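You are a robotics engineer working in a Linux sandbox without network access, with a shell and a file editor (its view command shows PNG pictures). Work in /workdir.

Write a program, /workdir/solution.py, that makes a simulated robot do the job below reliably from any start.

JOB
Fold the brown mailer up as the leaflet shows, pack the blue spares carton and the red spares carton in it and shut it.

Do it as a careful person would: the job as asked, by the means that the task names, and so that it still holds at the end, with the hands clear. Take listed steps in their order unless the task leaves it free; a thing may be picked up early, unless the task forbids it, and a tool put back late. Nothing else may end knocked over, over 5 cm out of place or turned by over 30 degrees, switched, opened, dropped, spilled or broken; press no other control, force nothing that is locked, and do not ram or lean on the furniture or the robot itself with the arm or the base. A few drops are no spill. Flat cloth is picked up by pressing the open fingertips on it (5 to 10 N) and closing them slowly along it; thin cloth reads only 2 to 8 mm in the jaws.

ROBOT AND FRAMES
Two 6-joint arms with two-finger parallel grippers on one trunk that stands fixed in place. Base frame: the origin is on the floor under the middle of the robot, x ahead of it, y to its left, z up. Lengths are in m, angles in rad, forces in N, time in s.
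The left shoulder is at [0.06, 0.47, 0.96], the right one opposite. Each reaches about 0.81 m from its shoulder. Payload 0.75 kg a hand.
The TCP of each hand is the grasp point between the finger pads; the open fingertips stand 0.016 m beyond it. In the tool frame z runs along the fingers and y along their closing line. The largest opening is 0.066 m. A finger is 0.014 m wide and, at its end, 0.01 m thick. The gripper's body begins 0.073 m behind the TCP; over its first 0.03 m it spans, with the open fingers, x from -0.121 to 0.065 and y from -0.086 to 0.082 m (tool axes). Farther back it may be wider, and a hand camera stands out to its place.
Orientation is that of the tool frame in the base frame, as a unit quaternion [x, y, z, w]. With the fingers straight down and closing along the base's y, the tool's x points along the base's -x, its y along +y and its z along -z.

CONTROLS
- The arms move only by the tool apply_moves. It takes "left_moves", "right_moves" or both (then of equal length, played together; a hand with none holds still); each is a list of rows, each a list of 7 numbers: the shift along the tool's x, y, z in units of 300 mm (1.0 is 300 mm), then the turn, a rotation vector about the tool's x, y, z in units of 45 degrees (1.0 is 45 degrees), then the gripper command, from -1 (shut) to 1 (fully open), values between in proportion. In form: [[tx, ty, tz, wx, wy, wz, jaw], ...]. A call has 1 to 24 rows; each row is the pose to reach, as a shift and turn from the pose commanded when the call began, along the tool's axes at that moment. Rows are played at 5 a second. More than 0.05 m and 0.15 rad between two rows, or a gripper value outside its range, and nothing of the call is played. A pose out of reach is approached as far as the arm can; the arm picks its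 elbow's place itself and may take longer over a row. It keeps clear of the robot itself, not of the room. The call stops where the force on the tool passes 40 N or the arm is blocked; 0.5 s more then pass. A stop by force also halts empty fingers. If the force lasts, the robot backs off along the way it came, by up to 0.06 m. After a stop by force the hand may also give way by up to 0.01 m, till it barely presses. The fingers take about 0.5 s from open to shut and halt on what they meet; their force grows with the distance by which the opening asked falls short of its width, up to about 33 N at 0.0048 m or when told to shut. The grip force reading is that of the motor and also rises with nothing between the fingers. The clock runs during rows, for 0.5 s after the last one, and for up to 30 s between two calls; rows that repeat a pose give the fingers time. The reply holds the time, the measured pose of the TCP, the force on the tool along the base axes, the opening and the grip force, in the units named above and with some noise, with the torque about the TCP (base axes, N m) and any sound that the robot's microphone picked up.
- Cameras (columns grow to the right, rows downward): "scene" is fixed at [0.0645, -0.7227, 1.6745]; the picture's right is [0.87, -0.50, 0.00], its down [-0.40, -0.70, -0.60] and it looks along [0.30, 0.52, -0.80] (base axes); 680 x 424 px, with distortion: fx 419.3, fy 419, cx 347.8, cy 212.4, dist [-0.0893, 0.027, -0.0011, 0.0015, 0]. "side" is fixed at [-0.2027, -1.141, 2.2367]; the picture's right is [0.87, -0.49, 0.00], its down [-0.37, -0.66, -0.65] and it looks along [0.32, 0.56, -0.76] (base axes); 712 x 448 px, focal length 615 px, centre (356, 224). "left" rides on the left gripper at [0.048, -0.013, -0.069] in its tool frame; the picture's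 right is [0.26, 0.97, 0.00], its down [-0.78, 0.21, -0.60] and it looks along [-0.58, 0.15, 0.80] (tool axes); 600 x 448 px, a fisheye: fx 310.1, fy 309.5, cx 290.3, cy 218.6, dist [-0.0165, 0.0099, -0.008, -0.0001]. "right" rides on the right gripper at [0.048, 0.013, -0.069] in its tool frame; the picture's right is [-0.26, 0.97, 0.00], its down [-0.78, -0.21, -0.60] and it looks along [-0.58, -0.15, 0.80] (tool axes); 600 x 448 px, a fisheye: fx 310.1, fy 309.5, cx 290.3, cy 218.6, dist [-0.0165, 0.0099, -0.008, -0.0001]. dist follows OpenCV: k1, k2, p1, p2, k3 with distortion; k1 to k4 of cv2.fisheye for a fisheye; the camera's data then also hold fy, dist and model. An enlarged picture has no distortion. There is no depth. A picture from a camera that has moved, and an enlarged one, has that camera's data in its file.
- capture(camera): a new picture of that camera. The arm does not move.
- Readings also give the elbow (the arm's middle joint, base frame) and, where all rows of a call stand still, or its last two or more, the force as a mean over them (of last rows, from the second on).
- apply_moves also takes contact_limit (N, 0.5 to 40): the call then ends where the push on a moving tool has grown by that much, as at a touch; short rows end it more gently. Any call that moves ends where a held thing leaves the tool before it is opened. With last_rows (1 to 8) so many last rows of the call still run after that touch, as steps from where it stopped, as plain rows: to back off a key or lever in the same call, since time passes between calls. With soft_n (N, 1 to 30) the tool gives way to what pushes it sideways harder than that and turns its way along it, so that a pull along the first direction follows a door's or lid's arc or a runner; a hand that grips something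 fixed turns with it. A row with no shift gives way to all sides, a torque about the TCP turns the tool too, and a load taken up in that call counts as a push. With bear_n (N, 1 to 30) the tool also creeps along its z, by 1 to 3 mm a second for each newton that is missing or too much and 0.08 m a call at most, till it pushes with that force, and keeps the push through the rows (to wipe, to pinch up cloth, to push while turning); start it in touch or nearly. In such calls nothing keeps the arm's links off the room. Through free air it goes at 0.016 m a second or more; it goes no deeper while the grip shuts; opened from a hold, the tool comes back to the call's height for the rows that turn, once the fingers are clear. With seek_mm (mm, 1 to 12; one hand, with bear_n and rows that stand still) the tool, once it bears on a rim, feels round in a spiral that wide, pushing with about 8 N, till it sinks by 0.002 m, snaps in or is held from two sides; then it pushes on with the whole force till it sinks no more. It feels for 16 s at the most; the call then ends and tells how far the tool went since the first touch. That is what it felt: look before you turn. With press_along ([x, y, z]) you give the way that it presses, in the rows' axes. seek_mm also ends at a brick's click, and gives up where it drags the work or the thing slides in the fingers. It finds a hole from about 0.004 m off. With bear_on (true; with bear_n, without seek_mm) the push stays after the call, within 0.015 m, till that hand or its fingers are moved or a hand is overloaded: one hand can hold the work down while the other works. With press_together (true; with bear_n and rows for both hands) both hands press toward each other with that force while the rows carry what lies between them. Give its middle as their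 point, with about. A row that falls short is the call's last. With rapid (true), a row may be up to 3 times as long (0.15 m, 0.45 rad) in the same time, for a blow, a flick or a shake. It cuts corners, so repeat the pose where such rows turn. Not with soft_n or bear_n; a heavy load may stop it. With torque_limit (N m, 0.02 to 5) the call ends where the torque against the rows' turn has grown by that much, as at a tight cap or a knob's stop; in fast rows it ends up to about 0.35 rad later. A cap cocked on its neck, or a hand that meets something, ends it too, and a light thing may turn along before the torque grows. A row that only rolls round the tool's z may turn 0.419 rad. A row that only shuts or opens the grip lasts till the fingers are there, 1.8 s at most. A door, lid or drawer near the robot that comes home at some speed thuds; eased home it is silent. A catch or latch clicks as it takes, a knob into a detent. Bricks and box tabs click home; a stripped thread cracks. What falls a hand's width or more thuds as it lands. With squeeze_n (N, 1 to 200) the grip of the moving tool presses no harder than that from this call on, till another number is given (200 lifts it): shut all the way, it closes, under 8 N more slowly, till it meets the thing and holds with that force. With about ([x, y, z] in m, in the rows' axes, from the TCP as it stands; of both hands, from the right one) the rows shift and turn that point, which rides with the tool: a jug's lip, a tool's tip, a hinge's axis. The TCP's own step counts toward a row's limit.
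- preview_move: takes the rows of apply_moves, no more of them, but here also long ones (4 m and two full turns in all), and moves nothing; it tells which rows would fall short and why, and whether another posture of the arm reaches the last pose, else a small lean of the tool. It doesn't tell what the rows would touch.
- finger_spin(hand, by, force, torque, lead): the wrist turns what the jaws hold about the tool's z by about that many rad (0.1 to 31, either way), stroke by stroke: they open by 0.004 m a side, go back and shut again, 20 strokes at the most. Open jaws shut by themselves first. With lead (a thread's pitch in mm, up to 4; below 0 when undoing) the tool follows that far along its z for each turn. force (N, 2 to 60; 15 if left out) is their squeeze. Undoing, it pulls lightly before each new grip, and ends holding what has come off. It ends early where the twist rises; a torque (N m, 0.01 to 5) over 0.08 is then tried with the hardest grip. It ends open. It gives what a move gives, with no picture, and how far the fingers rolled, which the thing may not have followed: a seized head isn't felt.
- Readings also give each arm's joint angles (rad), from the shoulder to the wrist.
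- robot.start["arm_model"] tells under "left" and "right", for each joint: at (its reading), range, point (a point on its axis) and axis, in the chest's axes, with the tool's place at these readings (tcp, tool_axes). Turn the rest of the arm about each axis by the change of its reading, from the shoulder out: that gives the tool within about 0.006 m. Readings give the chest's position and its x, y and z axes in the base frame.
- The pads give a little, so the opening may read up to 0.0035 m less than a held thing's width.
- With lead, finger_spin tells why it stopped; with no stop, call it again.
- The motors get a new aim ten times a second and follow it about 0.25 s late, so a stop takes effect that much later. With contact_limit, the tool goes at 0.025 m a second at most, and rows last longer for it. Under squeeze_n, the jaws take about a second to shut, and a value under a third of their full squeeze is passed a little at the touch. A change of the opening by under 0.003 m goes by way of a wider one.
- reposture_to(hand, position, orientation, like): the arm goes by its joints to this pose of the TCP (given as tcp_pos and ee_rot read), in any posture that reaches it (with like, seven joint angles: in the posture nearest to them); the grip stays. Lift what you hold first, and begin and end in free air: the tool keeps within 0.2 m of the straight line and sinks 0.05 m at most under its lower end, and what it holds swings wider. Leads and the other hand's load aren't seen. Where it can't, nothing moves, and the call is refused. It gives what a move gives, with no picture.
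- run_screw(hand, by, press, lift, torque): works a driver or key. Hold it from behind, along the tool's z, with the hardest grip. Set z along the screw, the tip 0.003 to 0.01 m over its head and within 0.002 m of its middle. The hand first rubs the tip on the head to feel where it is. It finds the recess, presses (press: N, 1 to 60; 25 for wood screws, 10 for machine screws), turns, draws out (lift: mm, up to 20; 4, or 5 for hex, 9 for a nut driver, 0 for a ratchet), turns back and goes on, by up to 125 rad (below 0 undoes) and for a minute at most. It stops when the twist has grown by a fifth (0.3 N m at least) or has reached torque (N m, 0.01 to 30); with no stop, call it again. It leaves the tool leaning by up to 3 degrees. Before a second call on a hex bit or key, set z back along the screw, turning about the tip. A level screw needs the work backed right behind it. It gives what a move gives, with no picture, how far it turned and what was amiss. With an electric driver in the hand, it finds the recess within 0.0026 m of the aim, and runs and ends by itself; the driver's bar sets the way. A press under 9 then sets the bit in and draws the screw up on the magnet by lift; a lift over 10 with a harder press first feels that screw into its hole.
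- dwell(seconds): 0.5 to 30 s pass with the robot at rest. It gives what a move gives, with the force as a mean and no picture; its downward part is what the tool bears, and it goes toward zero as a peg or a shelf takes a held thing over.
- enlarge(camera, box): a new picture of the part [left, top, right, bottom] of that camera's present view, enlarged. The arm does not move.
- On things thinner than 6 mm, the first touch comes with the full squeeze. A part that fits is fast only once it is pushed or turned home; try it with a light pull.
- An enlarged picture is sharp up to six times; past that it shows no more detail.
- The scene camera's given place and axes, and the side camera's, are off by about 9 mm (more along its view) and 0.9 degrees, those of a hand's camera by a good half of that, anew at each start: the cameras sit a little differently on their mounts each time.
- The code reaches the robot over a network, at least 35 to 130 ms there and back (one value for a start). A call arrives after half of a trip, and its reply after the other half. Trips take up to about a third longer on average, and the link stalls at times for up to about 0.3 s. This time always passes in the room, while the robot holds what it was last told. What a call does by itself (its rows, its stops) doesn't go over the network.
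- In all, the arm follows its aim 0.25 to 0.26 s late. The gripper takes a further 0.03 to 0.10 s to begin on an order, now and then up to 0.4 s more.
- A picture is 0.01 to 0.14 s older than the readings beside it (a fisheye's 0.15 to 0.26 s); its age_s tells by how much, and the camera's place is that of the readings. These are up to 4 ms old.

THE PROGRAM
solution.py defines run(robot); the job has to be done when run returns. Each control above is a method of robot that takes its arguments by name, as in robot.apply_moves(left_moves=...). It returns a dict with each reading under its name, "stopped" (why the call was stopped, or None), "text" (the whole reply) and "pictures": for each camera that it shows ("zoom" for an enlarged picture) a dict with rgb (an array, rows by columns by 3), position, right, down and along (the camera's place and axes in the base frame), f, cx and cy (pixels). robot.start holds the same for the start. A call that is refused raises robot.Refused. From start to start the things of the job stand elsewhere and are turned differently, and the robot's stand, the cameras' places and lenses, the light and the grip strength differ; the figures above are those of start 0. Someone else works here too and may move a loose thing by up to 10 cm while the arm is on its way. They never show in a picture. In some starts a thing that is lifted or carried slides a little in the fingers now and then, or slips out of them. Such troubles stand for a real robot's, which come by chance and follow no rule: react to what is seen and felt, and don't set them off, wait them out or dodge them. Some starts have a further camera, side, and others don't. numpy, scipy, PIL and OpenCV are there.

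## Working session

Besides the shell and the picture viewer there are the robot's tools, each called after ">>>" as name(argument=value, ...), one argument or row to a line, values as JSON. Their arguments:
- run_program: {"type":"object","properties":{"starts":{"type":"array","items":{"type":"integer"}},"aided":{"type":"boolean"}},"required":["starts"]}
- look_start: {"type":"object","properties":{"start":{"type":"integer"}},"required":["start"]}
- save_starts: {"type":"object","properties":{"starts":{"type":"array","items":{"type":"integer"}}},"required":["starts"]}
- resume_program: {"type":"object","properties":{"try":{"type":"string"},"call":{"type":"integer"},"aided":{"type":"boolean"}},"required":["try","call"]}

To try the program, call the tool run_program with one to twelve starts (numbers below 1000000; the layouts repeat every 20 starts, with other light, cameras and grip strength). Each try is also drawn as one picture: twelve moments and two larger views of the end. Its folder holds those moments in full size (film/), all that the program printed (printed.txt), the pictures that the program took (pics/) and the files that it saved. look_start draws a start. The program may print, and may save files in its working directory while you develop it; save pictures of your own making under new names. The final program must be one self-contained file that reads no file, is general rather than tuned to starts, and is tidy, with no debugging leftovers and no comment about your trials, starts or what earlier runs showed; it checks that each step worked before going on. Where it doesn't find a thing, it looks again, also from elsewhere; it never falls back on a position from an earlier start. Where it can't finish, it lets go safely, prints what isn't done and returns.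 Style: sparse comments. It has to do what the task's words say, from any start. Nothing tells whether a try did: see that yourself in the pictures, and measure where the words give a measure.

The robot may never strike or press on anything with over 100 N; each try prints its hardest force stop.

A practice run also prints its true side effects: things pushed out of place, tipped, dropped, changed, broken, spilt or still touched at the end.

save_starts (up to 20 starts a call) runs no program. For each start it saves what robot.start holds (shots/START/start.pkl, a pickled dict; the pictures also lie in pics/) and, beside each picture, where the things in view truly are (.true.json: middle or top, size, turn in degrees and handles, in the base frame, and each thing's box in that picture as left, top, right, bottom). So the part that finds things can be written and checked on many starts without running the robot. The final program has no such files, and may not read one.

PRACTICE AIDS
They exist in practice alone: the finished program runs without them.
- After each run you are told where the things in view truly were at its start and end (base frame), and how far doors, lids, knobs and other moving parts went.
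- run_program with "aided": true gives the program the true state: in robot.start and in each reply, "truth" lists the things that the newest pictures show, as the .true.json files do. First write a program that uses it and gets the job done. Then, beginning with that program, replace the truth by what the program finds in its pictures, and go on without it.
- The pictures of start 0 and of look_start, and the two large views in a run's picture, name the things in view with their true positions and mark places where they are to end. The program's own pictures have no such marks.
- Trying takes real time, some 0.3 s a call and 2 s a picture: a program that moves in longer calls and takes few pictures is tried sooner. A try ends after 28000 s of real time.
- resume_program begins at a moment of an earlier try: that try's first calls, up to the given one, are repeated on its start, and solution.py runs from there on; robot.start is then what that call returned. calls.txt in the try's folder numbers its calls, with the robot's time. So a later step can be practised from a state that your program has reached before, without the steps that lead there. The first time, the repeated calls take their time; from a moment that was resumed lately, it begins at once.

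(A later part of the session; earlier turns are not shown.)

View /workdir/v/m.png

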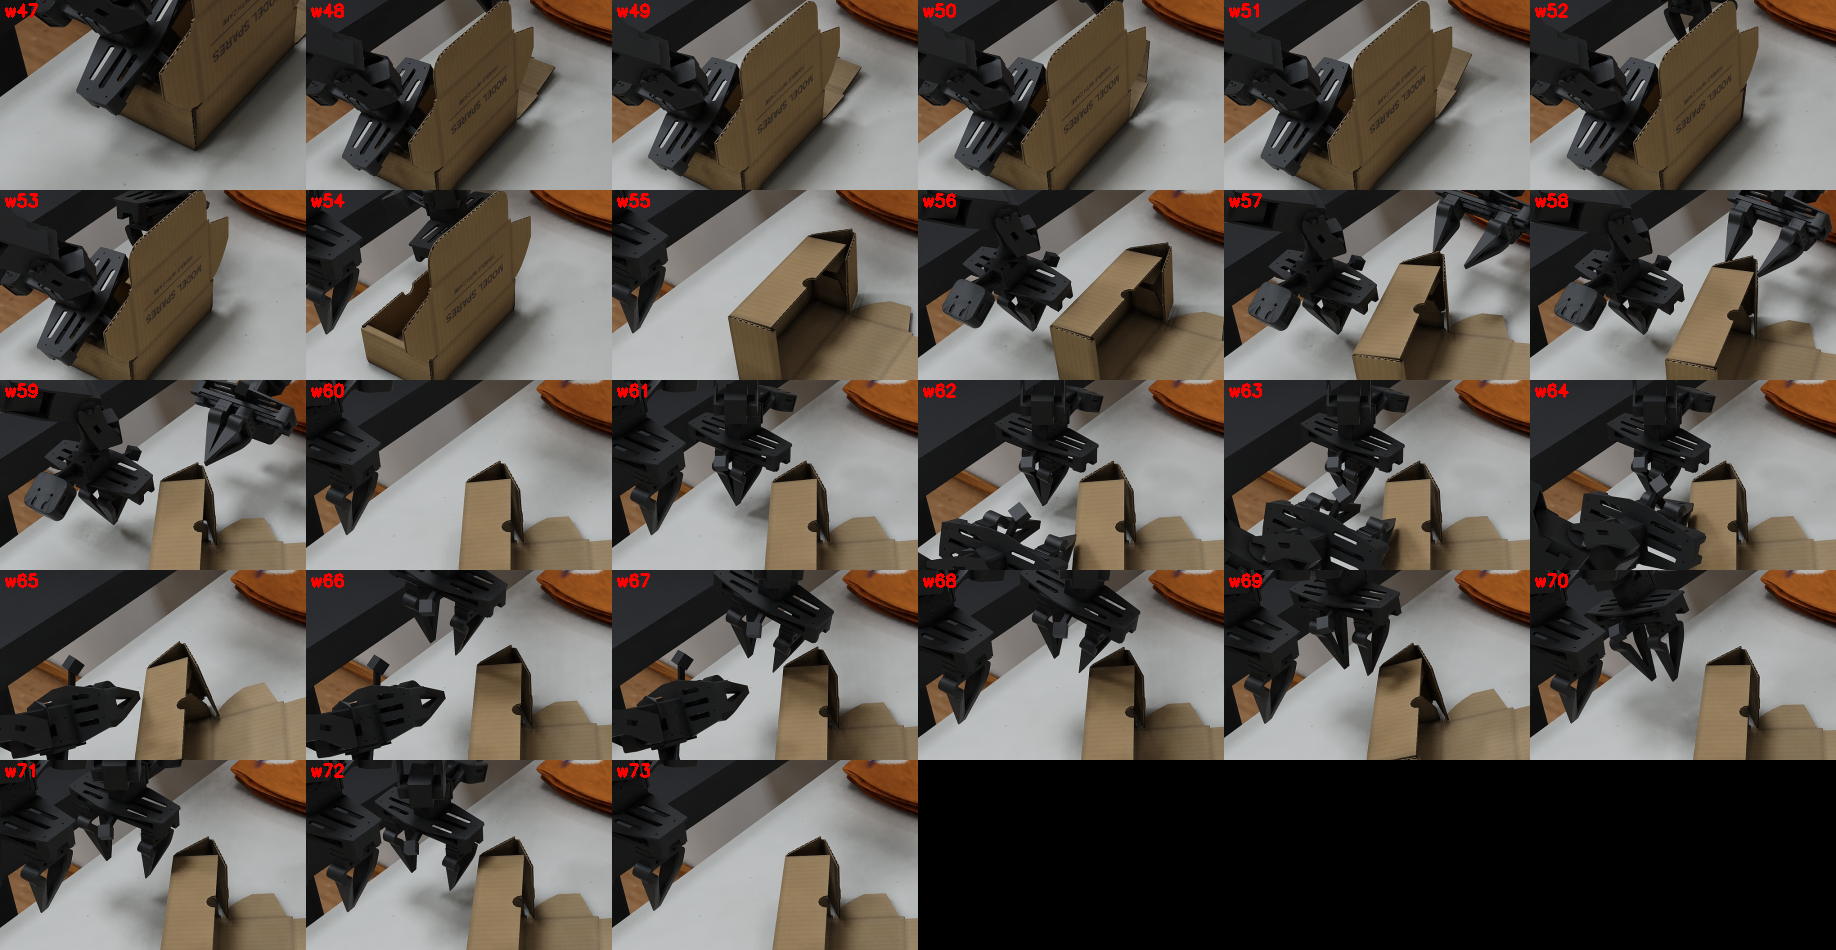

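```bash
cd /workdir && ls src dev && wc -l src/*.py && cat src/a_base.py src/b_arm.py
```

```text
dev:
dry.py
e1.py
e2.py
e3.py
e4.py
f.py
geom.py
grip.py
h.py
l.sh
lib0.py
lib1.py
lib2.py
m.py
mk.sh
mont.py
rect.py
ss.py
t1.py
t10.py
t11.py
t12.py
t13.py
t14.py
t15.py
t16.py
t17.py
t18.py
t19.py
t2.py
t20.py
t21.py
t22.py
t3.py
t4.py
t5.py
t6.py
t7.py
t8.py
t9.py
vv.py
x1.py
x2.py
x3.py
x4.py
x5.py
x6.py
x7.py
x8.py

src:
a_base.py
b_arm.py
c_model.py
d_sight.py
e_job.py
f_fold.py
   90 src/a_base.py
  215 src/b_arm.py
  118 src/c_model.py
  213 src/d_sight.py
  144 src/e_job.py
  381 src/f_fold.py
 1161 total
"""Fold the mailer as its leaflet shows, pack the two spares cartons and shut it.

Places on the mailer are (u, v, z) in mm: u from the middle of its base toward the lid,
v to the left, z up from the table. Angles of creases are in degrees, 0 when flat.
"""
import re
from collections import namedtuple

import cv2
import numpy as np
from scipy.ndimage import map_coordinates
from scipy.optimize import least_squares
from scipy.spatial.transform import Rotation

LEFT, RIGHT = 1, -1
SIDES = (LEFT, RIGHT)
NAME = {LEFT: 'left', RIGHT: 'right'}
OPEN, SHUT = 1.0, -1.0


class Failed(Exception):
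    """A step that could not be done."""


# ---------------------------------------------------------------- geometry

def unit(v):
    v = np.asarray(v, float)
    return v / np.linalg.norm(v, axis=-1, keepdims=True)


def turn(vector):
    return cv2.Rodrigues(np.asarray(vector, float))[0]


def turn_of(R):
    return Rotation.from_matrix(R).as_rotvec()


def pose(R=None, p=(0, 0, 0)):
    T = np.eye(4)
    if R is not None:
        T[:3, :3] = R
    T[:3, 3] = p
    return T


def inverse(T):
    return pose(T[:3, :3].T, -T[:3, :3].T @ T[:3, 3])


def carry(T, points):
    return np.asarray(points, float) @ T[:3, :3].T + T[:3, 3]


def nudge(six):
    return pose(turn(six[3:]), six[:3])


def between(A, B):
    """The shift and turn from pose A to pose B, in A's axes."""
    D = inverse(A) @ B
    return np.r_[D[:3, 3], turn_of(D[:3, :3])]


def flat_pose(x, y, yaw, z):
    return pose(turn([0, 0, yaw]), [x, y, z])


def wrap(angle):
    return (angle + np.pi) % (2 * np.pi) - np.pi


def sind(degrees):
    return np.sin(np.radians(degrees))


def cosd(degrees):
    return np.cos(np.radians(degrees))


def stance(facing, ahead=0.0, left=0.0):
    """Tool axes for fingers that point down, but `ahead` degrees toward +x and `left` toward +y.

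    The hand's camera looks toward the compass angle `facing`; the jaws close across that.
    """
    upright = turn([0, 0, np.radians(facing)]) @ np.diag([-1.0, 1.0, -1.0])
    return turn(np.radians([left, -ahead, 0])) @ upright


# ---------------------------------------------------------------- the arms

JOINTS = [0, 1, 3, 4, 5, 6]
TO_TIP = pose(p=(0, 0, 0.016))
ROW_UNITS = np.repeat([0.3, np.pi / 4], 3)
# A joint at rest lies off its command by a sag and by friction, both growing with the weight it bears.
SAG = np.radians([0, 0.149, 0.147, 0.77, 0.3, 0])
FRICTION = np.radians([0.27, 0.12, 0.10, 0.21, 0.12, 0.38])
LOAD_FRICTION = np.radians([0, 0.084, 0.095, 0, 0, 0])
STRAIGHTEST = 0.55
STIFFNESS = np.array([55, 220, 240, 55, 120, 40])

# Where the fingertips are to go, the jaw command (None keeps it), mm a row, and the force to exert there.
# With no step the arm goes by its joints.
Waypoint = namedtuple('Waypoint', 'tip jaw step push', defaults=(None, None, 30, (0, 0, 0)))


class Arm:
    """One arm: its kinematics, what has been learnt of its errors, and what it was last told."""

    def __init__(self, start, side):
        self.side, self.name = side, NAME[side]
        model = start['arm_model'][self.name]
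        chest = np.array(start['chest position'])
        self.at = np.array(model['at'])[JOINTS]
        self.limits = np.array(model['range'])[JOINTS]
        self.points = np.array(model['point'])[JOINTS] + chest
        self.axes = unit(np.array(model['axis'])[JOINTS])
        axes = Rotation.from_matrix(np.array(model['tool_axes']).T).as_matrix()
        self.tool = pose(axes, np.array(model['tcp']) + chest)
        self.shoulder = self.points[1]
        self.offsets = np.zeros(6)
        self.mount = np.zeros(6)
        self.read(start)
        self.jaw = float(np.clip(self.width / 0.033 - 1, -1, 1))
        self.rebase()

    def chain(self, q):
        """The tool's pose, and a point on each joint's axis with that axis."""
        R, t, points, axes = np.eye(3), np.zeros(3), [], []
        for point, axis, angle in zip(self.points, self.axes, q - self.at):
            points.append(R @ point + t)
            axes.append(R @ axis)
            Q = turn(axis * angle)
            t, R = t + R @ (point - Q @ point), R @ Q
        return pose(R, t) @ self.tool, np.array(points), np.array(axes)

    def forward(self, q):
        return self.chain(q)[0]

    def load(self, q):
        """The torque that the arm's own weight puts on each joint."""
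        T, points, axes = self.chain(q)
        masses = [(2, (points[1] + points[2]) / 2, 0.8), (3, (points[2] + points[4]) / 2, 0.85),
                  (6, carry(T, [-0.01, 0, -0.11]), 0.9)]
        return sum(-9.8 * mass * np.cross(axes, middle - points)[:, 2] * (np.arange(6) < count)
                   for count, middle, mass in masses)

    def solve(self, tip, q):
        """Joint readings near q that put the fingertips at this pose, and how far they miss.

        The tool leans a little off rather than the elbow straightening or the forearm rolling far.
        """
        q = np.array(q, float)
        for _ in range(60):
            T, points, axes = self.chain(q + self.offsets)
            T = T @ TO_TIP
            error = np.r_[tip[:3, 3] - T[:3, 3], 0.04 * turn_of(tip[:3, :3] @ T[:3, :3].T)]
            ease = np.diag([0, 0, 0.05 * (q[2] < STRAIGHTEST), 0.003, 0, 0])
            J = np.vstack([np.hstack([np.cross(axes, T[:3, 3] - points), 0.04 * axes]).T, ease])
            step = np.linalg.solve(J.T @ J + 2e-6 * np.eye(6), J.T @ np.r_[error, ease @ ([0, 0, STRAIGHTEST, 0, 0, 0] - q)])
            step *= min(1.0, 0.3 / (np.abs(step).max() + 1e-12))
            q = np.clip(q + step, self.limits[:, 0] + 0.03, self.limits[:, 1] - 0.03)
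            if np.abs(step).max() < 1e-4:
                break
        return q, np.linalg.norm(error * np.repeat([1, 0.3], 3))

    def posture(self, tip):
        """Joint readings for this pose with the elbow up and the forearm least rolled, or None."""
        heading = np.arctan2(*(tip[:2, 3] - self.shoulder[:2])[::-1])
        found = [self.solve(tip, [heading, 0.6, 1.2, 0, 1.1, roll]) for roll in (-2.1, 0, 2.1)] + [self.solve(tip, self.q)]
        found = [q for q, miss in found if miss < 0.002 and abs(q[3]) < 2.3 and q[4] > 0]
        return min(found, key=lambda q: abs(q[3]) + 0.1 * abs(q[5]), default=None)

    def read(self, reply):
        key = self.name + '_'
        self.joints = np.array(reply[key + 'joint angles'])[JOINTS]
        self.reading = pose(Rotation.from_quat(reply[key + 'ee_rot']).as_matrix(), reply[key + 'tcp_pos'])
        self.width = reply[key + 'width']
        self.force = np.array(reply[key + 'ft_force'])

    def corrected(self, reading, joints):
        return self.forward(joints + self.offsets) @ inverse(self.forward(joints)) @ reading

    @property
    def tip(self):
        return self.corrected(self.reading, self.joints) @ TO_TIP

    def rebase(self):
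        self.sent, self.aim, self.q = self.reading, self.tip, self.joints
        self.lead, self.push, self.astray = np.zeros(6), np.zeros(3), True

    def command(self, q):
        """The pose to ask for, so that the soft joints come to rest at q while exerting self.push."""
        T, points, axes = self.chain(q)
        load = self.load(q)
        effort = np.cross(axes, (T @ TO_TIP)[:3, 3] - points) @ self.push
        friction = FRICTION + LOAD_FRICTION * np.abs(load)
        self.lead = np.clip(self.lead + 4 * (q - self.q) / friction, -1, 1)
        self.q = q
        return self.forward(q - SAG * load + friction * self.lead + effort / STIFFNESS)

    def swing(self, tip):
        start, goal = self.q, self.posture(tip)
        if goal is None:
            self.rebase()
            raise Failed('a pose is out of reach of the %s arm' % self.name)
        path = [self.forward(q) for q in np.linspace(start, goal, 7)]
        longest = max(max(np.linalg.norm(between(A, B).reshape(2, 3), axis=1) / [0.036, 0.12])
                      for A, B in zip(path, path[1:]))
        self.aim, self.push = tip, np.zeros(3)
        return [(self.command(q), self.jaw) for q in np.linspace(start, goal, int(6 * longest) + 2)[1:]]

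    def rows(self, way):
        """Cuts a list of waypoints into rows of (command, jaw)."""
        rows = []
        for goal, jaw, step, push in way:
            self.jaw = self.jaw if jaw is None else jaw
            if step is None:
                rows += self.swing(goal)
                continue
            start, six = self.aim, between(self.aim, self.aim if goal is None else goal)
            pushed, more = self.push, np.array(push) - self.push
            count = int(np.ceil(max(np.linalg.norm(six[:3]) * 1000 / step, np.linalg.norm(six[3:]) / 0.11,
                                    np.linalg.norm(more * [1, 1, 0.4]) / 2, 1) - 1e-6))
            for k in range(1, count + 1):
                self.aim, self.push = start @ nudge(six * k / count), pushed + more * k / count
                q, miss = self.solve(self.aim, self.q)
                if miss > 0.002:
                    self.rebase()
                    raise Failed('a pose is out of reach of the %s arm' % self.name)
                rows.append((self.command(q), self.jaw))
        short = []
        for (A, _), (B, jaw) in zip([(self.sent, None)] + rows, rows):
            six = between(A, B)
            count = int(max(np.linalg.norm(six.reshape(2, 3), axis=1) / [0.048, 0.143])) + 1
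            short += [(A @ nudge(six * k / count), jaw) for k in range(1, count + 1)]
        return short


class Hands:
    """Moves the two arms by the true places of their fingertips."""

    def __init__(self, robot):
        self.robot = robot
        self.arm = {side: Arm(robot.start, side) for side in SIDES}
        self.clicks = 0

    def take(self, reply):
        self.reply = reply
        for arm in self.arm.values():
            arm.read(reply)

    def play(self, rows, carrying=False, **options):
        """Plays rows for one or both arms; False if the call was cut short.

        Card that slides between the fingers also ends a call; unless something is carried, the rows go on.
        """
        length, first = max(len(r) for r in rows.values()), 0
        while first < length:
            parts = {side: [path[min(k, len(path) - 1)] for k in range(first, min(length, first + 24))]
                     for side, path in rows.items()}
            moves = {NAME[side] + '_moves': [[*(between(self.arm[side].sent, T) / ROW_UNITS).tolist(), float(jaw)]
                                             for T, jaw in part] for side, part in parts.items()}
            self.take(self.robot.apply_moves(**moves, **options))
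            slid = re.search(r'row (\d+).*held thing left', self.reply['text'])
            if slid and not carrying:
                done = int(slid.group(1))
                for side, part in parts.items():
                    self.send(side, part[done - 1][0], self.arm[side].joints)
                first += max(done - 1, 1)
            elif self.reply['stopped'] or any('out of reach' in key for key in self.reply):
                for side in SIDES:
                    if side in rows or NAME[side] + ' hand' in self.reply['text']:
                        self.arm[side].rebase()
                return False
            else:
                for side, part in parts.items():
                    self.arm[side].sent = part[-1][0]
                first += 24
        return True

    def send(self, side, T, like):
        """Goes to a commanded pose by the joints, which also settles what the arm was last told."""
        self.take(self.robot.reposture_to(hand=NAME[side], position=T[:3, 3].tolist(),
                                          orientation=Rotation.from_matrix(T[:3, :3]).as_quat().tolist(),
                                          like=np.insert(like, 2, 0).tolist()))
        self.arm[side].sent = T

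    def move(self, ways, **options):
        return self.play({side: self.arm[side].rows(way) for side, way in ways.items()}, **options)

    def jump(self, side, tip):
        arm = self.arm[side]
        q, miss = arm.solve(tip, arm.q)
        if miss > 0.002:
            raise Failed('a pose is out of reach of the %s arm' % arm.name)
        arm.push = np.zeros(3)
        self.send(side, arm.command(q), q)
        arm.aim, arm.astray = tip, False
        if self.reply['stopped']:
            arm.rebase()
            raise Failed('the %s arm was stopped on its way' % arm.name)
```

```bash
cd /workdir && cat src/f_fold.py
```

```text
# ---------------------------------------------------------------- folding

U, V, Z = np.eye(3)
TAPER = 15
LID_PLACE = np.array([0.355, 0.135, np.radians(20)])
WORK_PLACE = np.array([0.37, 0.06, 0.0])


def links(hinge, out, lengths, angles, up=Z):
    """The end of a row of panels that lie along `out` when flat, and the last one's angle."""
    total = np.cumsum(angles)
    return hinge + np.dot(lengths, np.outer(cosd(total), out) + np.outer(sind(total), up)), total[-1]


def lid_links(angles, reach=209.5):
    lengths = np.diff(np.minimum([0, 58.1, 157.9, 209.5], reach))
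    return links(np.array([51.5, 0, 1.5]), U, lengths, np.where(lengths > 0, angles, 0))


def side_links(side, angles, u=0.0, reach=120.7):
    lengths = np.diff(np.minimum([0, 57.8, 64.7, 120.7], reach))
    return links(np.array([u, side * 93.3, 1.5]), side * V, lengths, np.where(lengths > 0, angles, 0))


class Folder(Bench):
    """The strokes that fold the mailer."""

    def __init__(self, robot):
        super().__init__(robot)
        self.way_out = {side: [] for side in SIDES}

    def angle(self, *names):
        return np.array([self.angles.get(name, 0.0) for name in names]).squeeze()

    def home(self, side):
        """From here a hand sees the whole mailer and can turn above it."""
        arm = self.arm[side]
        spot = carry(self.base, [-0.02, side * 0.2, 0.175])
        spot[0] = max(spot[0], 0.3)
        return Waypoint(pose(self.base[:3, :3] @ stance(-90 * side), spot), OPEN, None)

    def way_in(self, side, *way):
        """These waypoints, the first reached by the joints; they are kept to leave by."""
        self.way_out[side] = [point._replace(jaw=None, push=(0, 0, 0), step=25) for point in way[::-1]]
        return [way[0]._replace(step=None), *way[1:]]

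    def leave(self, side):
        way, self.way_out[side] = self.way_out[side], []
        return [Waypoint(), *way, self.home(side), Waypoint(), Waypoint()]

    def go_home(self, *sides):
        self.move({side: self.leave(side) for side in sides})
        for side in sides:
            if self.arm[side].astray:
                self.jump(side, self.home(side).tip)

    def press(self, side, u, v, R, force, jaw=SHUT):
        """The way to press the fingertips on flat card."""
        z = 4 + np.abs(R[2, :2]) @ [7, 9]
        way = self.way_in(side, self.at(u - 110 * R[0, 2], v - 110 * R[1, 2] + 30 * side, 130, R, jaw), self.at(u, v, z + 12, R, step=25))
        return way + [self.at(u, v, z, R, step=4), self.at(u, v, z, R, push=(0, 0, -force))]

    def hold_side(self, side, force=15):
        return self.press(side, 0, side * 184, stance(90 * side, 0, -14 * side), force)

    def touch(self, point, normal, R, push, width=0, step=30):
        """A fingertip's leading corner at a point of the card whose outward normal is given.

        With a width the jaws stand that far open, and its sign picks the finger along the tool's y.
        """
        x, y = np.tanh(6 * normal @ R)[:2]
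        across = 4.5 * y - width / 2 - 4.5 * np.sign(width) if width else 9 * y
        return self.at(*(point + R @ [7 * x, across, 0]), R, abs(width) / 33 - 1, step, push)

    def behind(self, edge, angle, out, overlap, R, across=0.0, along=0.0, gap=0.0, width=0):
        """A fingertip `overlap` mm past a flap's edge, against its outside, with forces across and along it.

        While the flap is flatter than the finger's face, its edge lies on that face. A width above 0
        uses the outer finger's pad, one below 0 the inner finger's back.
        """
        face = max(angle, np.degrees(np.arctan2(-R[2, 2], -R[:, 2] @ out)) + TAPER * (width <= 0))
        way = lambda a: cosd(a) * out + sind(a) * Z
        point = edge + 1.5 * way(angle - 90) - overlap * way(face) + gap * out
        push = across * way(angle + 90) - along * way(angle)
        return self.touch(point, way(face - 90), R, push, width * np.sign(out @ R[:, 1]))

    def bite(self, side, edge, angle, out, R, most, width=0):
        """Sets a finger down just outside a flap's edge, on the table if that is low; gives how far it reaches under it."""
        overlap = min(edge[2] - 1.5 - 10 * abs(R[:, 2] @ out) - 7 * abs(R[2, 0]), most)
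        start = self.behind(edge, angle, out, overlap, R, gap=7, width=width)
        above = [start._replace(tip=pose(p=(0, 0, z / 1000)) @ start.tip) for z in (max(110 - edge[2], 50), overlap + 11)]
        down = [start._replace(push=(0, 0, -2.0))] * (2 if overlap < 5 else 0)
        self.move({side: self.way_in(side, above[0]) + [above[1], start._replace(step=4)] + down})
        return overlap

    def stroke(self, side, way, back):
        """Plays a stroke whose first waypoint makes the touch, then eases back and keeps the way out."""
        down = self.arm[side].push
        touch = way[0]._replace(push=way[0].push + down)
        self.move({side: [way[0]._replace(step=3, push=down), touch, touch]})
        self.trace(side, 'touch')
        self.move({side: [*way, way[-1]]})
        self.trace(side, 'stroke', True)
        self.move({side: back})
        self.way_out[side] = [self.rise(side, max(50, 130 - self.where(side)[2]))]

    def drag(self, goal):
        """Slides the mailer toward a place with a hand on each side wall."""
        self.move({side: self.hold_side(side, 6) for side in SIDES})
        grips = {side: inverse(self.base) @ self.arm[side].aim for side in SIDES}
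        start, change = self.place, np.r_[(goal - self.place)[:2], wrap(goal[2] - self.place[2])]
        count = int(np.linalg.norm(change * [1, 1, 0.2]) / 0.012) + 2
        ways = {}
        for side in SIDES:
            tips = [flat_pose(*(start + change * k / count), self.table) @ grips[side] for k in range(count + 1)]
            ways[side] = [Waypoint(B, push=2.5 * unit((B - A)[:3, 3] + 1e-9) - 6 * Z) for A, B in zip(tips, tips[1:])]
        self.move(ways)
        self.place = start + change
        self.move({side: [self.rise(side, 0), self.rise(side, 12, step=4), self.rise(side, 135)] for side in SIDES})
        self.way_out = {side: [] for side in SIDES}
        self.go_home(*SIDES)

    def lift_lid(self):
        """Lifts the tuck's edge, so that the back wall keeps an angle."""
        rest = self.angle('back', 'lid', 'tuck')
        edge = lambda more: lid_links(rest + [more, np.interp(more, [0, 12, 30], [0, 13, 20]), min(more / 3, 5)])
        lean = lambda angle: stance(-90, np.interp(angle, [40, 85], [1.5, -15]), np.interp(angle, [40, 85], [0, -12]))
        overlap = self.bite(LEFT, edge(0)[0] + 40 * V, edge(0)[1], U, lean(edge(0)[1]), 15)

        def point(more, force, gap=0):
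            spot, angle = edge(more)
            along = np.interp(angle, [25, 75], [4 if overlap < 5 else 2.5, 1])
            return self.behind(spot + 40 * V, angle, U, overlap, lean(angle), 1.2 * force * min(more / 10, 1), force * along, gap)

        mores = np.r_[0, 0.5, 2:12:2, 12:58 - rest[0]:3]
        low = max(0.6 * (rest[0] + mores[-1]) - 12 - rest[0], 4)
        self.stroke(LEFT, [point(more, 1) for more in mores],
                    [point(more, 0.4) for more in np.arange(mores[-2], low, -6)] + [point(low, 0, 22)._replace(step=8)])

    def fold_back(self, most, wait=0):
        """Pushes the back wall over past upright, sliding down the lid to the wall itself."""
        rest = self.angle('back', 'lid', 'tuck')

        def point(angle, force, gap=0.0):
            overlap = np.interp(angle, [65, 85, 125], [32, 45, 161])
            R = stance(0, -np.interp(angle, [20, 50, 115, 160], [0, 20, 20, 0]), -np.interp(angle, [20, 50], [12, 8]))
            angles = np.r_[angle, rest[1:] + force * np.interp(overlap, [32, 150], [10, 0]) * np.array([1, 0.2])]
            across = force * np.interp(angle, [125, 155], [140, 360]) / (209.5 - overlap)
            if angle < 66:
                return self.behind(*lid_links(angles), U, overlap, R, across, force * np.interp(angle, [20, 50], [1.5, 0.4]), gap)
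            return self.behind(*lid_links(angles, 209.5 - overlap), U, 0, R, across)

        first = point(rest[0], 0, 14)
        self.move({LEFT: self.way_in(LEFT, first._replace(tip=pose(p=(0, 0, 0.08)) @ first.tip)) + [first]})
        self.move({LEFT: [point(rest[0], 0)] + [point(a, 1) for a in np.r_[rest[0] + 8:most:5, [most] * (2 + 5 * wait)]]})
        self.trace(LEFT, 'fold back', True)
        self.move({LEFT: [point(a, 0.5 * (a > 95)) for a in np.arange(most - 6, 62, -7)]})
        self.way_out[LEFT] = [self.rise(LEFT, 60)]

    def lift_front(self):
        rest, R = float(self.angle('front')), stance(-90, -1.5, 0)
        edge = lambda angle: links(np.array([-51.5, -43, 1.5]), -U, [57.5], [angle])
        overlap = self.bite(RIGHT, *edge(rest), -U, R, 10)

        def point(angle, force, gap=0):
            along = np.interp(angle, [20, 65], [6, 2.5])
            return self.behind(*edge(angle), -U, overlap, R, 2.4 * force * min((angle - rest) / 15, 1), force * along, gap)

        self.stroke(RIGHT, [point(angle, 1) for angle in np.r_[rest, rest + 3:72:5]],
                    [point(angle, 0.4) for angle in (60, 50, 40)] + [point(30, 0, 10)])

    def fold_front(self, most, wait=0):
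        """Pushes the lifted front wall over past upright with a pad."""
        rest = float(self.angle('front'))
        edge = lambda angle: links(np.array([-51.5, -66, 1.5]), -U, [57.5], [angle])
        lean = lambda angle: stance(-90, np.interp(angle, [60, 140], [4, 12]), 14)
        width = lambda angle: np.interp(angle, [30, 90], [66, 26])
        overlap = self.bite(RIGHT, *edge(rest), -U, lean(rest), 14, width(rest))

        def point(angle, force, gap=0):
            across = min((angle - rest) / 15, 1) * np.interp(angle, [125, 145], [175, 230]) / (57.5 - overlap * (angle > 90))
            along = np.interp(angle, [25, 75], [4, 0])
            return self.behind(*edge(angle), -U, overlap, lean(angle), force * across, force * along, gap, width(angle))

        low = 0.6 * most - 14
        self.stroke(RIGHT, [point(angle, 1) for angle in np.r_[rest, rest + 3:most:5, most]] + [point(most, 1)] * (5 * wait),
                    [point(angle, 0.5 * (angle > low + 20)) for angle in np.arange(most - 6, low, -8)] + [point(low, 0, 10)])

    def lift_side(self, side):
        """Lifts a side wall's edge, so that a finger can get behind it."""
        rest, R = self.angle(('outer', side), ('top', side), ('inner', side)), stance(180, 0, 1.5 * side)
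        edge = lambda more: side_links(side, rest + [more, np.interp(more, [0, 12, 30], [0, 10, 16]), np.interp(more, [0, 12, 30], [0, 9, 13])], -22)
        overlap = self.bite(side, *edge(0), side * V, R, 15)

        def point(more, force, gap=0):
            spot, angle = edge(more)
            along = np.interp(angle, [25, 75], [4 if overlap < 5 else 2.5, 1])
            return self.behind(spot, angle, side * V, overlap, R, force * min(more / 10, 1), force * along, gap)

        mores = np.r_[0, 1, 3:12:3, 12:48 - rest[0]:4]
        self.stroke(side, [point(more, 1) for more in mores],
                    [point(more, 0.4) for more in mores[-3:4:-2]] + [point(mores[5], 0, 18)._replace(step=8)])

    def from_side(self, side, first):
        """Brings a nearly level finger in from beside the mailer."""
        shifted = lambda v, z: first._replace(tip=pose(p=self.base[:3, :3] @ [0, side * v, z]) @ first.tip)
        self.move({side: self.way_in(side, shifted(0.05, 0.1), shifted(0.04, 0.01)) + [first._replace(step=12)]})

    def fold_ear(self, wall, side, most, wait=0):
        """Pushes an ear round past square; the wall gives way a little, first forward and then back."""
        end = 1 if wall == 'back' else -1
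        stands, rest = self.angle(wall, (wall + ' ear', side))

        def point(angle, force, gap=0.0):
            tilt = np.interp(angle, [0, 25, 45, 90, 130], [stands, min(stands + 8, 90), min(stands + 8, 90), 74, 68])
            reach = np.interp(angle, [70, 105, 140], [36, 18, 30])
            up, out = end * cosd(tilt) * U + sind(tilt) * Z, end * sind(tilt) * U - cosd(tilt) * Z
            way = lambda a: side * cosd(a) * V - sind(a) * out
            spot = np.array([end * 51.5, side * 90, 1.5]) + 26 * up + reach * way(angle) + (1.5 + gap) * way(angle - 90)
            R = stance(-side * (86 + 4 * end), end * np.interp(angle, [80, 140], [0, 6]), -54 * side)
            return self.touch(spot, way(angle - 90), R, force * (1.5 * way(angle + 90) + 0.5 * (angle > 55) * unit(out + Z)))

        self.from_side(side, point(rest, 0, 12))
        way = [point(rest, 0)._replace(step=4)] + [point(a, 1) for a in np.r_[rest + 4:most:8, most]]
        for k in range(0, len(way), 12):
            self.move({side: way[k:k + 12]})
            self.trace(side, 'ear', True)
        self.move({side: [way[-1]] * (1 + 5 * wait)})
        self.move({side: [point(a, 0.5 * (a > 110)) for a in np.arange(most - 10, 80, -10)] + [point(85, 0, 20)]})
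        self.way_out[side] = [self.rise(side, 110)._replace(tip=pose(p=self.base[:3, :3] @ [0, side * 0.04, 0.1]) @ self.arm[side].aim)]

    def right_wall(self, wall, side):
        """Pushes a wall that leans out upright again."""
        end, R = 1 if wall == 'back' else -1, stance(-85 * side, 0, -58 * side)

        def point(angle, force, gap=0.0):
            way = lambda a: end * cosd(a) * U + sind(a) * Z
            spot = np.array([end * 51.5, side * 82, 1.5]) + 34 * way(angle) + (4 + gap) * way(angle - 90)
            return self.touch(spot, way(angle - 90), R, force * way(angle + 90))

        stands = float(self.angle(wall))
        self.from_side(side, point(stands, 0, 12))
        self.move({side: [point(a, 1.0)._replace(step=4) for a in (stands, 96, 96, 96)]})
        self.trace(side, 'right', True)
        self.move({side: [point(80, 0)._replace(step=3), point(75, 0, 8)]})

    def hold_base(self, side, force=15):
        return self.press(side, -8, side * 31, stance(180, 8, -24 * side), force)

    def roll_side(self, side):
        """Pushes a lifted side wall up and its inner wall over, till the jaws straddle it."""
        rest, out, u = self.angle(('outer', side), ('top', side), ('inner', side)), side * V, -14
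        lean = lambda outer: stance(180, np.interp(outer, [50, 90], [4, 10]), -side * np.interp(outer, [50, 90], [6, 17]))
        overlap = self.bite(side, *side_links(side, rest, u), out, lean(rest[0]), 24, -42)
        way = []
        for outer in np.r_[rest[0]:91:6, 91]:
            bent = min((outer - rest[0]) / 12, 1)
            edge, angle = side_links(side, [outer, *(rest[1:] + bent * np.array([14, 11]))], u)
            way.append(self.behind(edge, angle, out, np.interp(angle, [60, 90], [overlap, 24]), lean(outer), bent,
                                   np.interp(angle, [25, 75], [2.5, 0.3]), width=-42))
        self.move({side: [way[0]._replace(step=3)] + way[1:]})
        self.trace(side, 'outer up', True)
        way = [self.behind(*side_links(side, [91, top, np.interp(top, [15, 90], [11, 15])], u, 64.7 + 33), out, 0, lean(90), 2.2, width=-42)
               for top in np.r_[rest[1] + 24:70:10, 70]]
        self.move({side: way + [way[-1]]})
        self.trace(side, 'over', True)

    def pinch_side(self, side):
        """Goes down astride the side wall and pinches its tab home."""
        way = []
        for z, lean, width in ((58, 16, 42), (48, 12, 42), (38, 8, 39), (28, 4, 34), (19, 0, 28), (16, 0, 20), (16, 0, 14), (16, 0, 7)):
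            way += [self.at(-14, side * (95 - max(width, 10) / 2), z - sind(lean) * width / 2, stance(180, 10, -lean * side),
                            width / 33 - 1, 6, -3 * Z)] * 2
        self.move({side: way + [way[-1]] * 2})
        self.trace(side, 'pinch', True)
        self.move({side: [way[-1]._replace(jaw=0.0, push=(0, 0, 0))] * 3 + [self.rise(side, 70, step=15)]})
        self.way_out[side] = [self.rise(side, 50)]

    def hold_front(self, side):
        """The way to pinch the front wall and press it on the table."""
        front = float(self.angle('front'))
        R, jaw = stance(90 * side, 90 - front, -8 * side), 0.1
        grip = lambda reach, *more, **rest: self.at(*links(np.array([-51.5, side * 12, 1.5]), -U, [reach], [front])[0], R, *more, **rest)
        way = self.way_in(side, grip(150, jaw), grip(80), grip(32, step=15))
        self.way_out[side] = [grip(32, jaw)] * 3 + self.way_out[side]
        return way + [grip(32)] + [grip(32, SHUT)] * 4 + [grip(32, push=-8 * Z)]

    def lid_axes(self, slope):
        """For the lid at this angle to the table: its crease's place, its way up, its outward normal, and its turn."""
        hinge = links(np.array([51.5, 0, 1.5]), U, [58.1], [float(self.angle('back'))])[0]
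        R = turn(-V * np.radians(slope - 90))
        return hinge, R @ Z, R @ U, R

    def astride_wing(self, side, slope, width, depth, push=(0, 0, 0), jaw=None):
        """Jaws from the side round the lid and its folded wing, the rear one on the lid."""
        hinge, up, out, R = self.lid_axes(slope)
        spot = hinge + side * (82 - depth) * V + 58 * up + (1.5 - width / 2) * out
        return self.at(*spot, R @ stance(90 * side, 0, -66 * side), width / 33 - 1 if jaw is None else jaw, 8, push)

    def fold_wing(self, side):
        """Pushes a wing round with the front finger, then pinches it flat on the lid."""
        slope, rest = self.angle('back', 'lid').sum(), float(self.angle(('wing', side)))
        hinge, up, out, R = self.lid_axes(slope)
        R = R @ stance(90 * side, 0, -66 * side)
        way = lambda a: side * cosd(a) * V - sind(a) * out

        def point(angle, force, gap=0.0):
            reach, height = np.interp(angle, [70, 110], [37, 27]), np.interp(angle, [40, 110], [52, 58])
            spot = hinge + side * 82 * V + height * up + reach * way(angle) + (1.5 + gap) * way(angle - 90)
            return self.touch(spot, way(angle - 90), R, force * way(angle + 90), -50 * np.sign(out @ R[:, 1]))

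        self.from_side(side, point(rest, 0, 14))
        self.move({side: [point(rest, 0)._replace(step=4)] + [point(a, 1.5) for a in np.arange(rest + 4, 60, 8)]})
        self.trace(side, 'wing', True)
        self.move({side: [point(a, 1.5) for a in np.arange(62, 126, 8)]})
        self.trace(side, 'wing', True)
        self.move({side: [self.astride_wing(side, slope, width, depth) for width, depth in
                          ((36, 16), (30, 20), (24, 24), (17, 27), (10, 28), (4, 28), (0, 28), (0, 28), (0, 28))]})
        self.trace(side, 'wing flat', True)
        self.way_out[side] = []

    def free_wing(self, side, slope):
        way = [self.astride_wing(side, slope, width, depth) for width, depth in ((10, 28), (20, 26), (30, 20), (42, 10), (48, -4), (48, -30))]
        self.way_out[side] = [self.astride_wing(side, slope, 48, -70)._replace(step=25)]
        return way

    def tilt_lid(self, side, slope):
        """Leans the lid forward by its pinched wing."""
        now = self.angle('back', 'lid').sum()
        self.move({side: [self.astride_wing(side, a, 4, 28, -5 * Z, SHUT) for a in np.linspace(now, slope, 10)]})
        self.angles['lid'] += slope - now

    def ridge(self, slope, tuck):
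        """Where the fingertips sit on the tuck and on the lid when astride their crease; the jaws' lean and width."""
        hinge, up, out, _ = self.lid_axes(slope)
        way = lambda a: cosd(slope + a) * U + sind(slope + a) * Z
        front, rear = hinge + 99.8 * up + 28 * way(tuck) + 1.5 * way(tuck - 90), hinge + 63 * up + 1.5 * out
        return front, rear, np.degrees(np.arctan2(*(rear - front)[::-2])), np.linalg.norm(rear - front)

    def fold_tuck(self, side, most):
        """Pushes the tuck over till the jaws straddle its crease, while the other hand holds the lid."""
        slope, rest = self.angle('back', 'lid').sum(), float(self.angle('tuck'))
        hinge, up, _, _ = self.lid_axes(slope)
        way = lambda a: cosd(slope + a) * U + sind(slope + a) * Z
        lean, width = self.ridge(slope, most)[2:]

        def point(angle, gap=0.0):
            R = stance(90 * side, np.interp(angle, [30, 90], [0, lean]), 0)
            spot = hinge + 99.8 * up + np.interp(angle, [30, 80], [37, 28]) * way(angle) + (1.5 + gap) * way(angle - 90)
            force = np.interp(angle, [rest, rest + 15, most - 15, most], [0, 3, 3, 1])
            return self.touch(spot, way(angle - 90), R, force * way(angle + 90), -width * np.sign(R[0, 1]))

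        first = point(rest, 15)
        self.move({side: self.way_in(side, first._replace(tip=pose(p=(0, 0, 0.04)) @ first.tip)) + [first._replace(step=12)]})
        held = self.arm[-side].push
        for part in (np.r_[rest, rest + 5:56:8], np.linspace(60, most, 8)):
            points = [point(angle) for angle in part]
            self.move({side: points, -side: [Waypoint(push=held - p.push) for p in points]})
            self.trace(side, 'tuck', True)
            self.trace(-side, 'holder')
        self.angles['tuck'] = most

    def shut_lid(self, side):
        """Steers the tuck in behind the front wall, then presses the lid down with the rear finger."""
        start, tuck = self.angle('back', 'lid').sum(), float(self.angle('tuck'))

        def point(slope, opened=0.0, force=2.5):
            _, rear, lean, width = self.ridge(slope, tuck)
            lean, width = lean * (1 - opened), width + (66 - width) * opened
            return self.at(*(rear - width / 2 * (cosd(lean) * U + sind(lean) * Z)), stance(90 * side, lean, 0), width / 33 - 1, 8, -force * Z)

        for part in (np.linspace(start, 145, 6), np.linspace(148, 159, 4)):
            self.move({side: [point(slope) for slope in part]})
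            self.trace(side, 'arc', True)
        self.move({side: [point(159 + 4 * k, k) for k in np.linspace(0.15, 1, 7)]})
        self.trace(side, 'open', True)
        self.move({side: [point(slope, 1, 3) for slope in np.arange(166, 181, 4)] + [point(182, 1, 7)] * 10})
        self.trace(side, 'down', True)
        self.way_out[side] = [self.rise(side, 12, step=3), self.rise(side, 90)]
```

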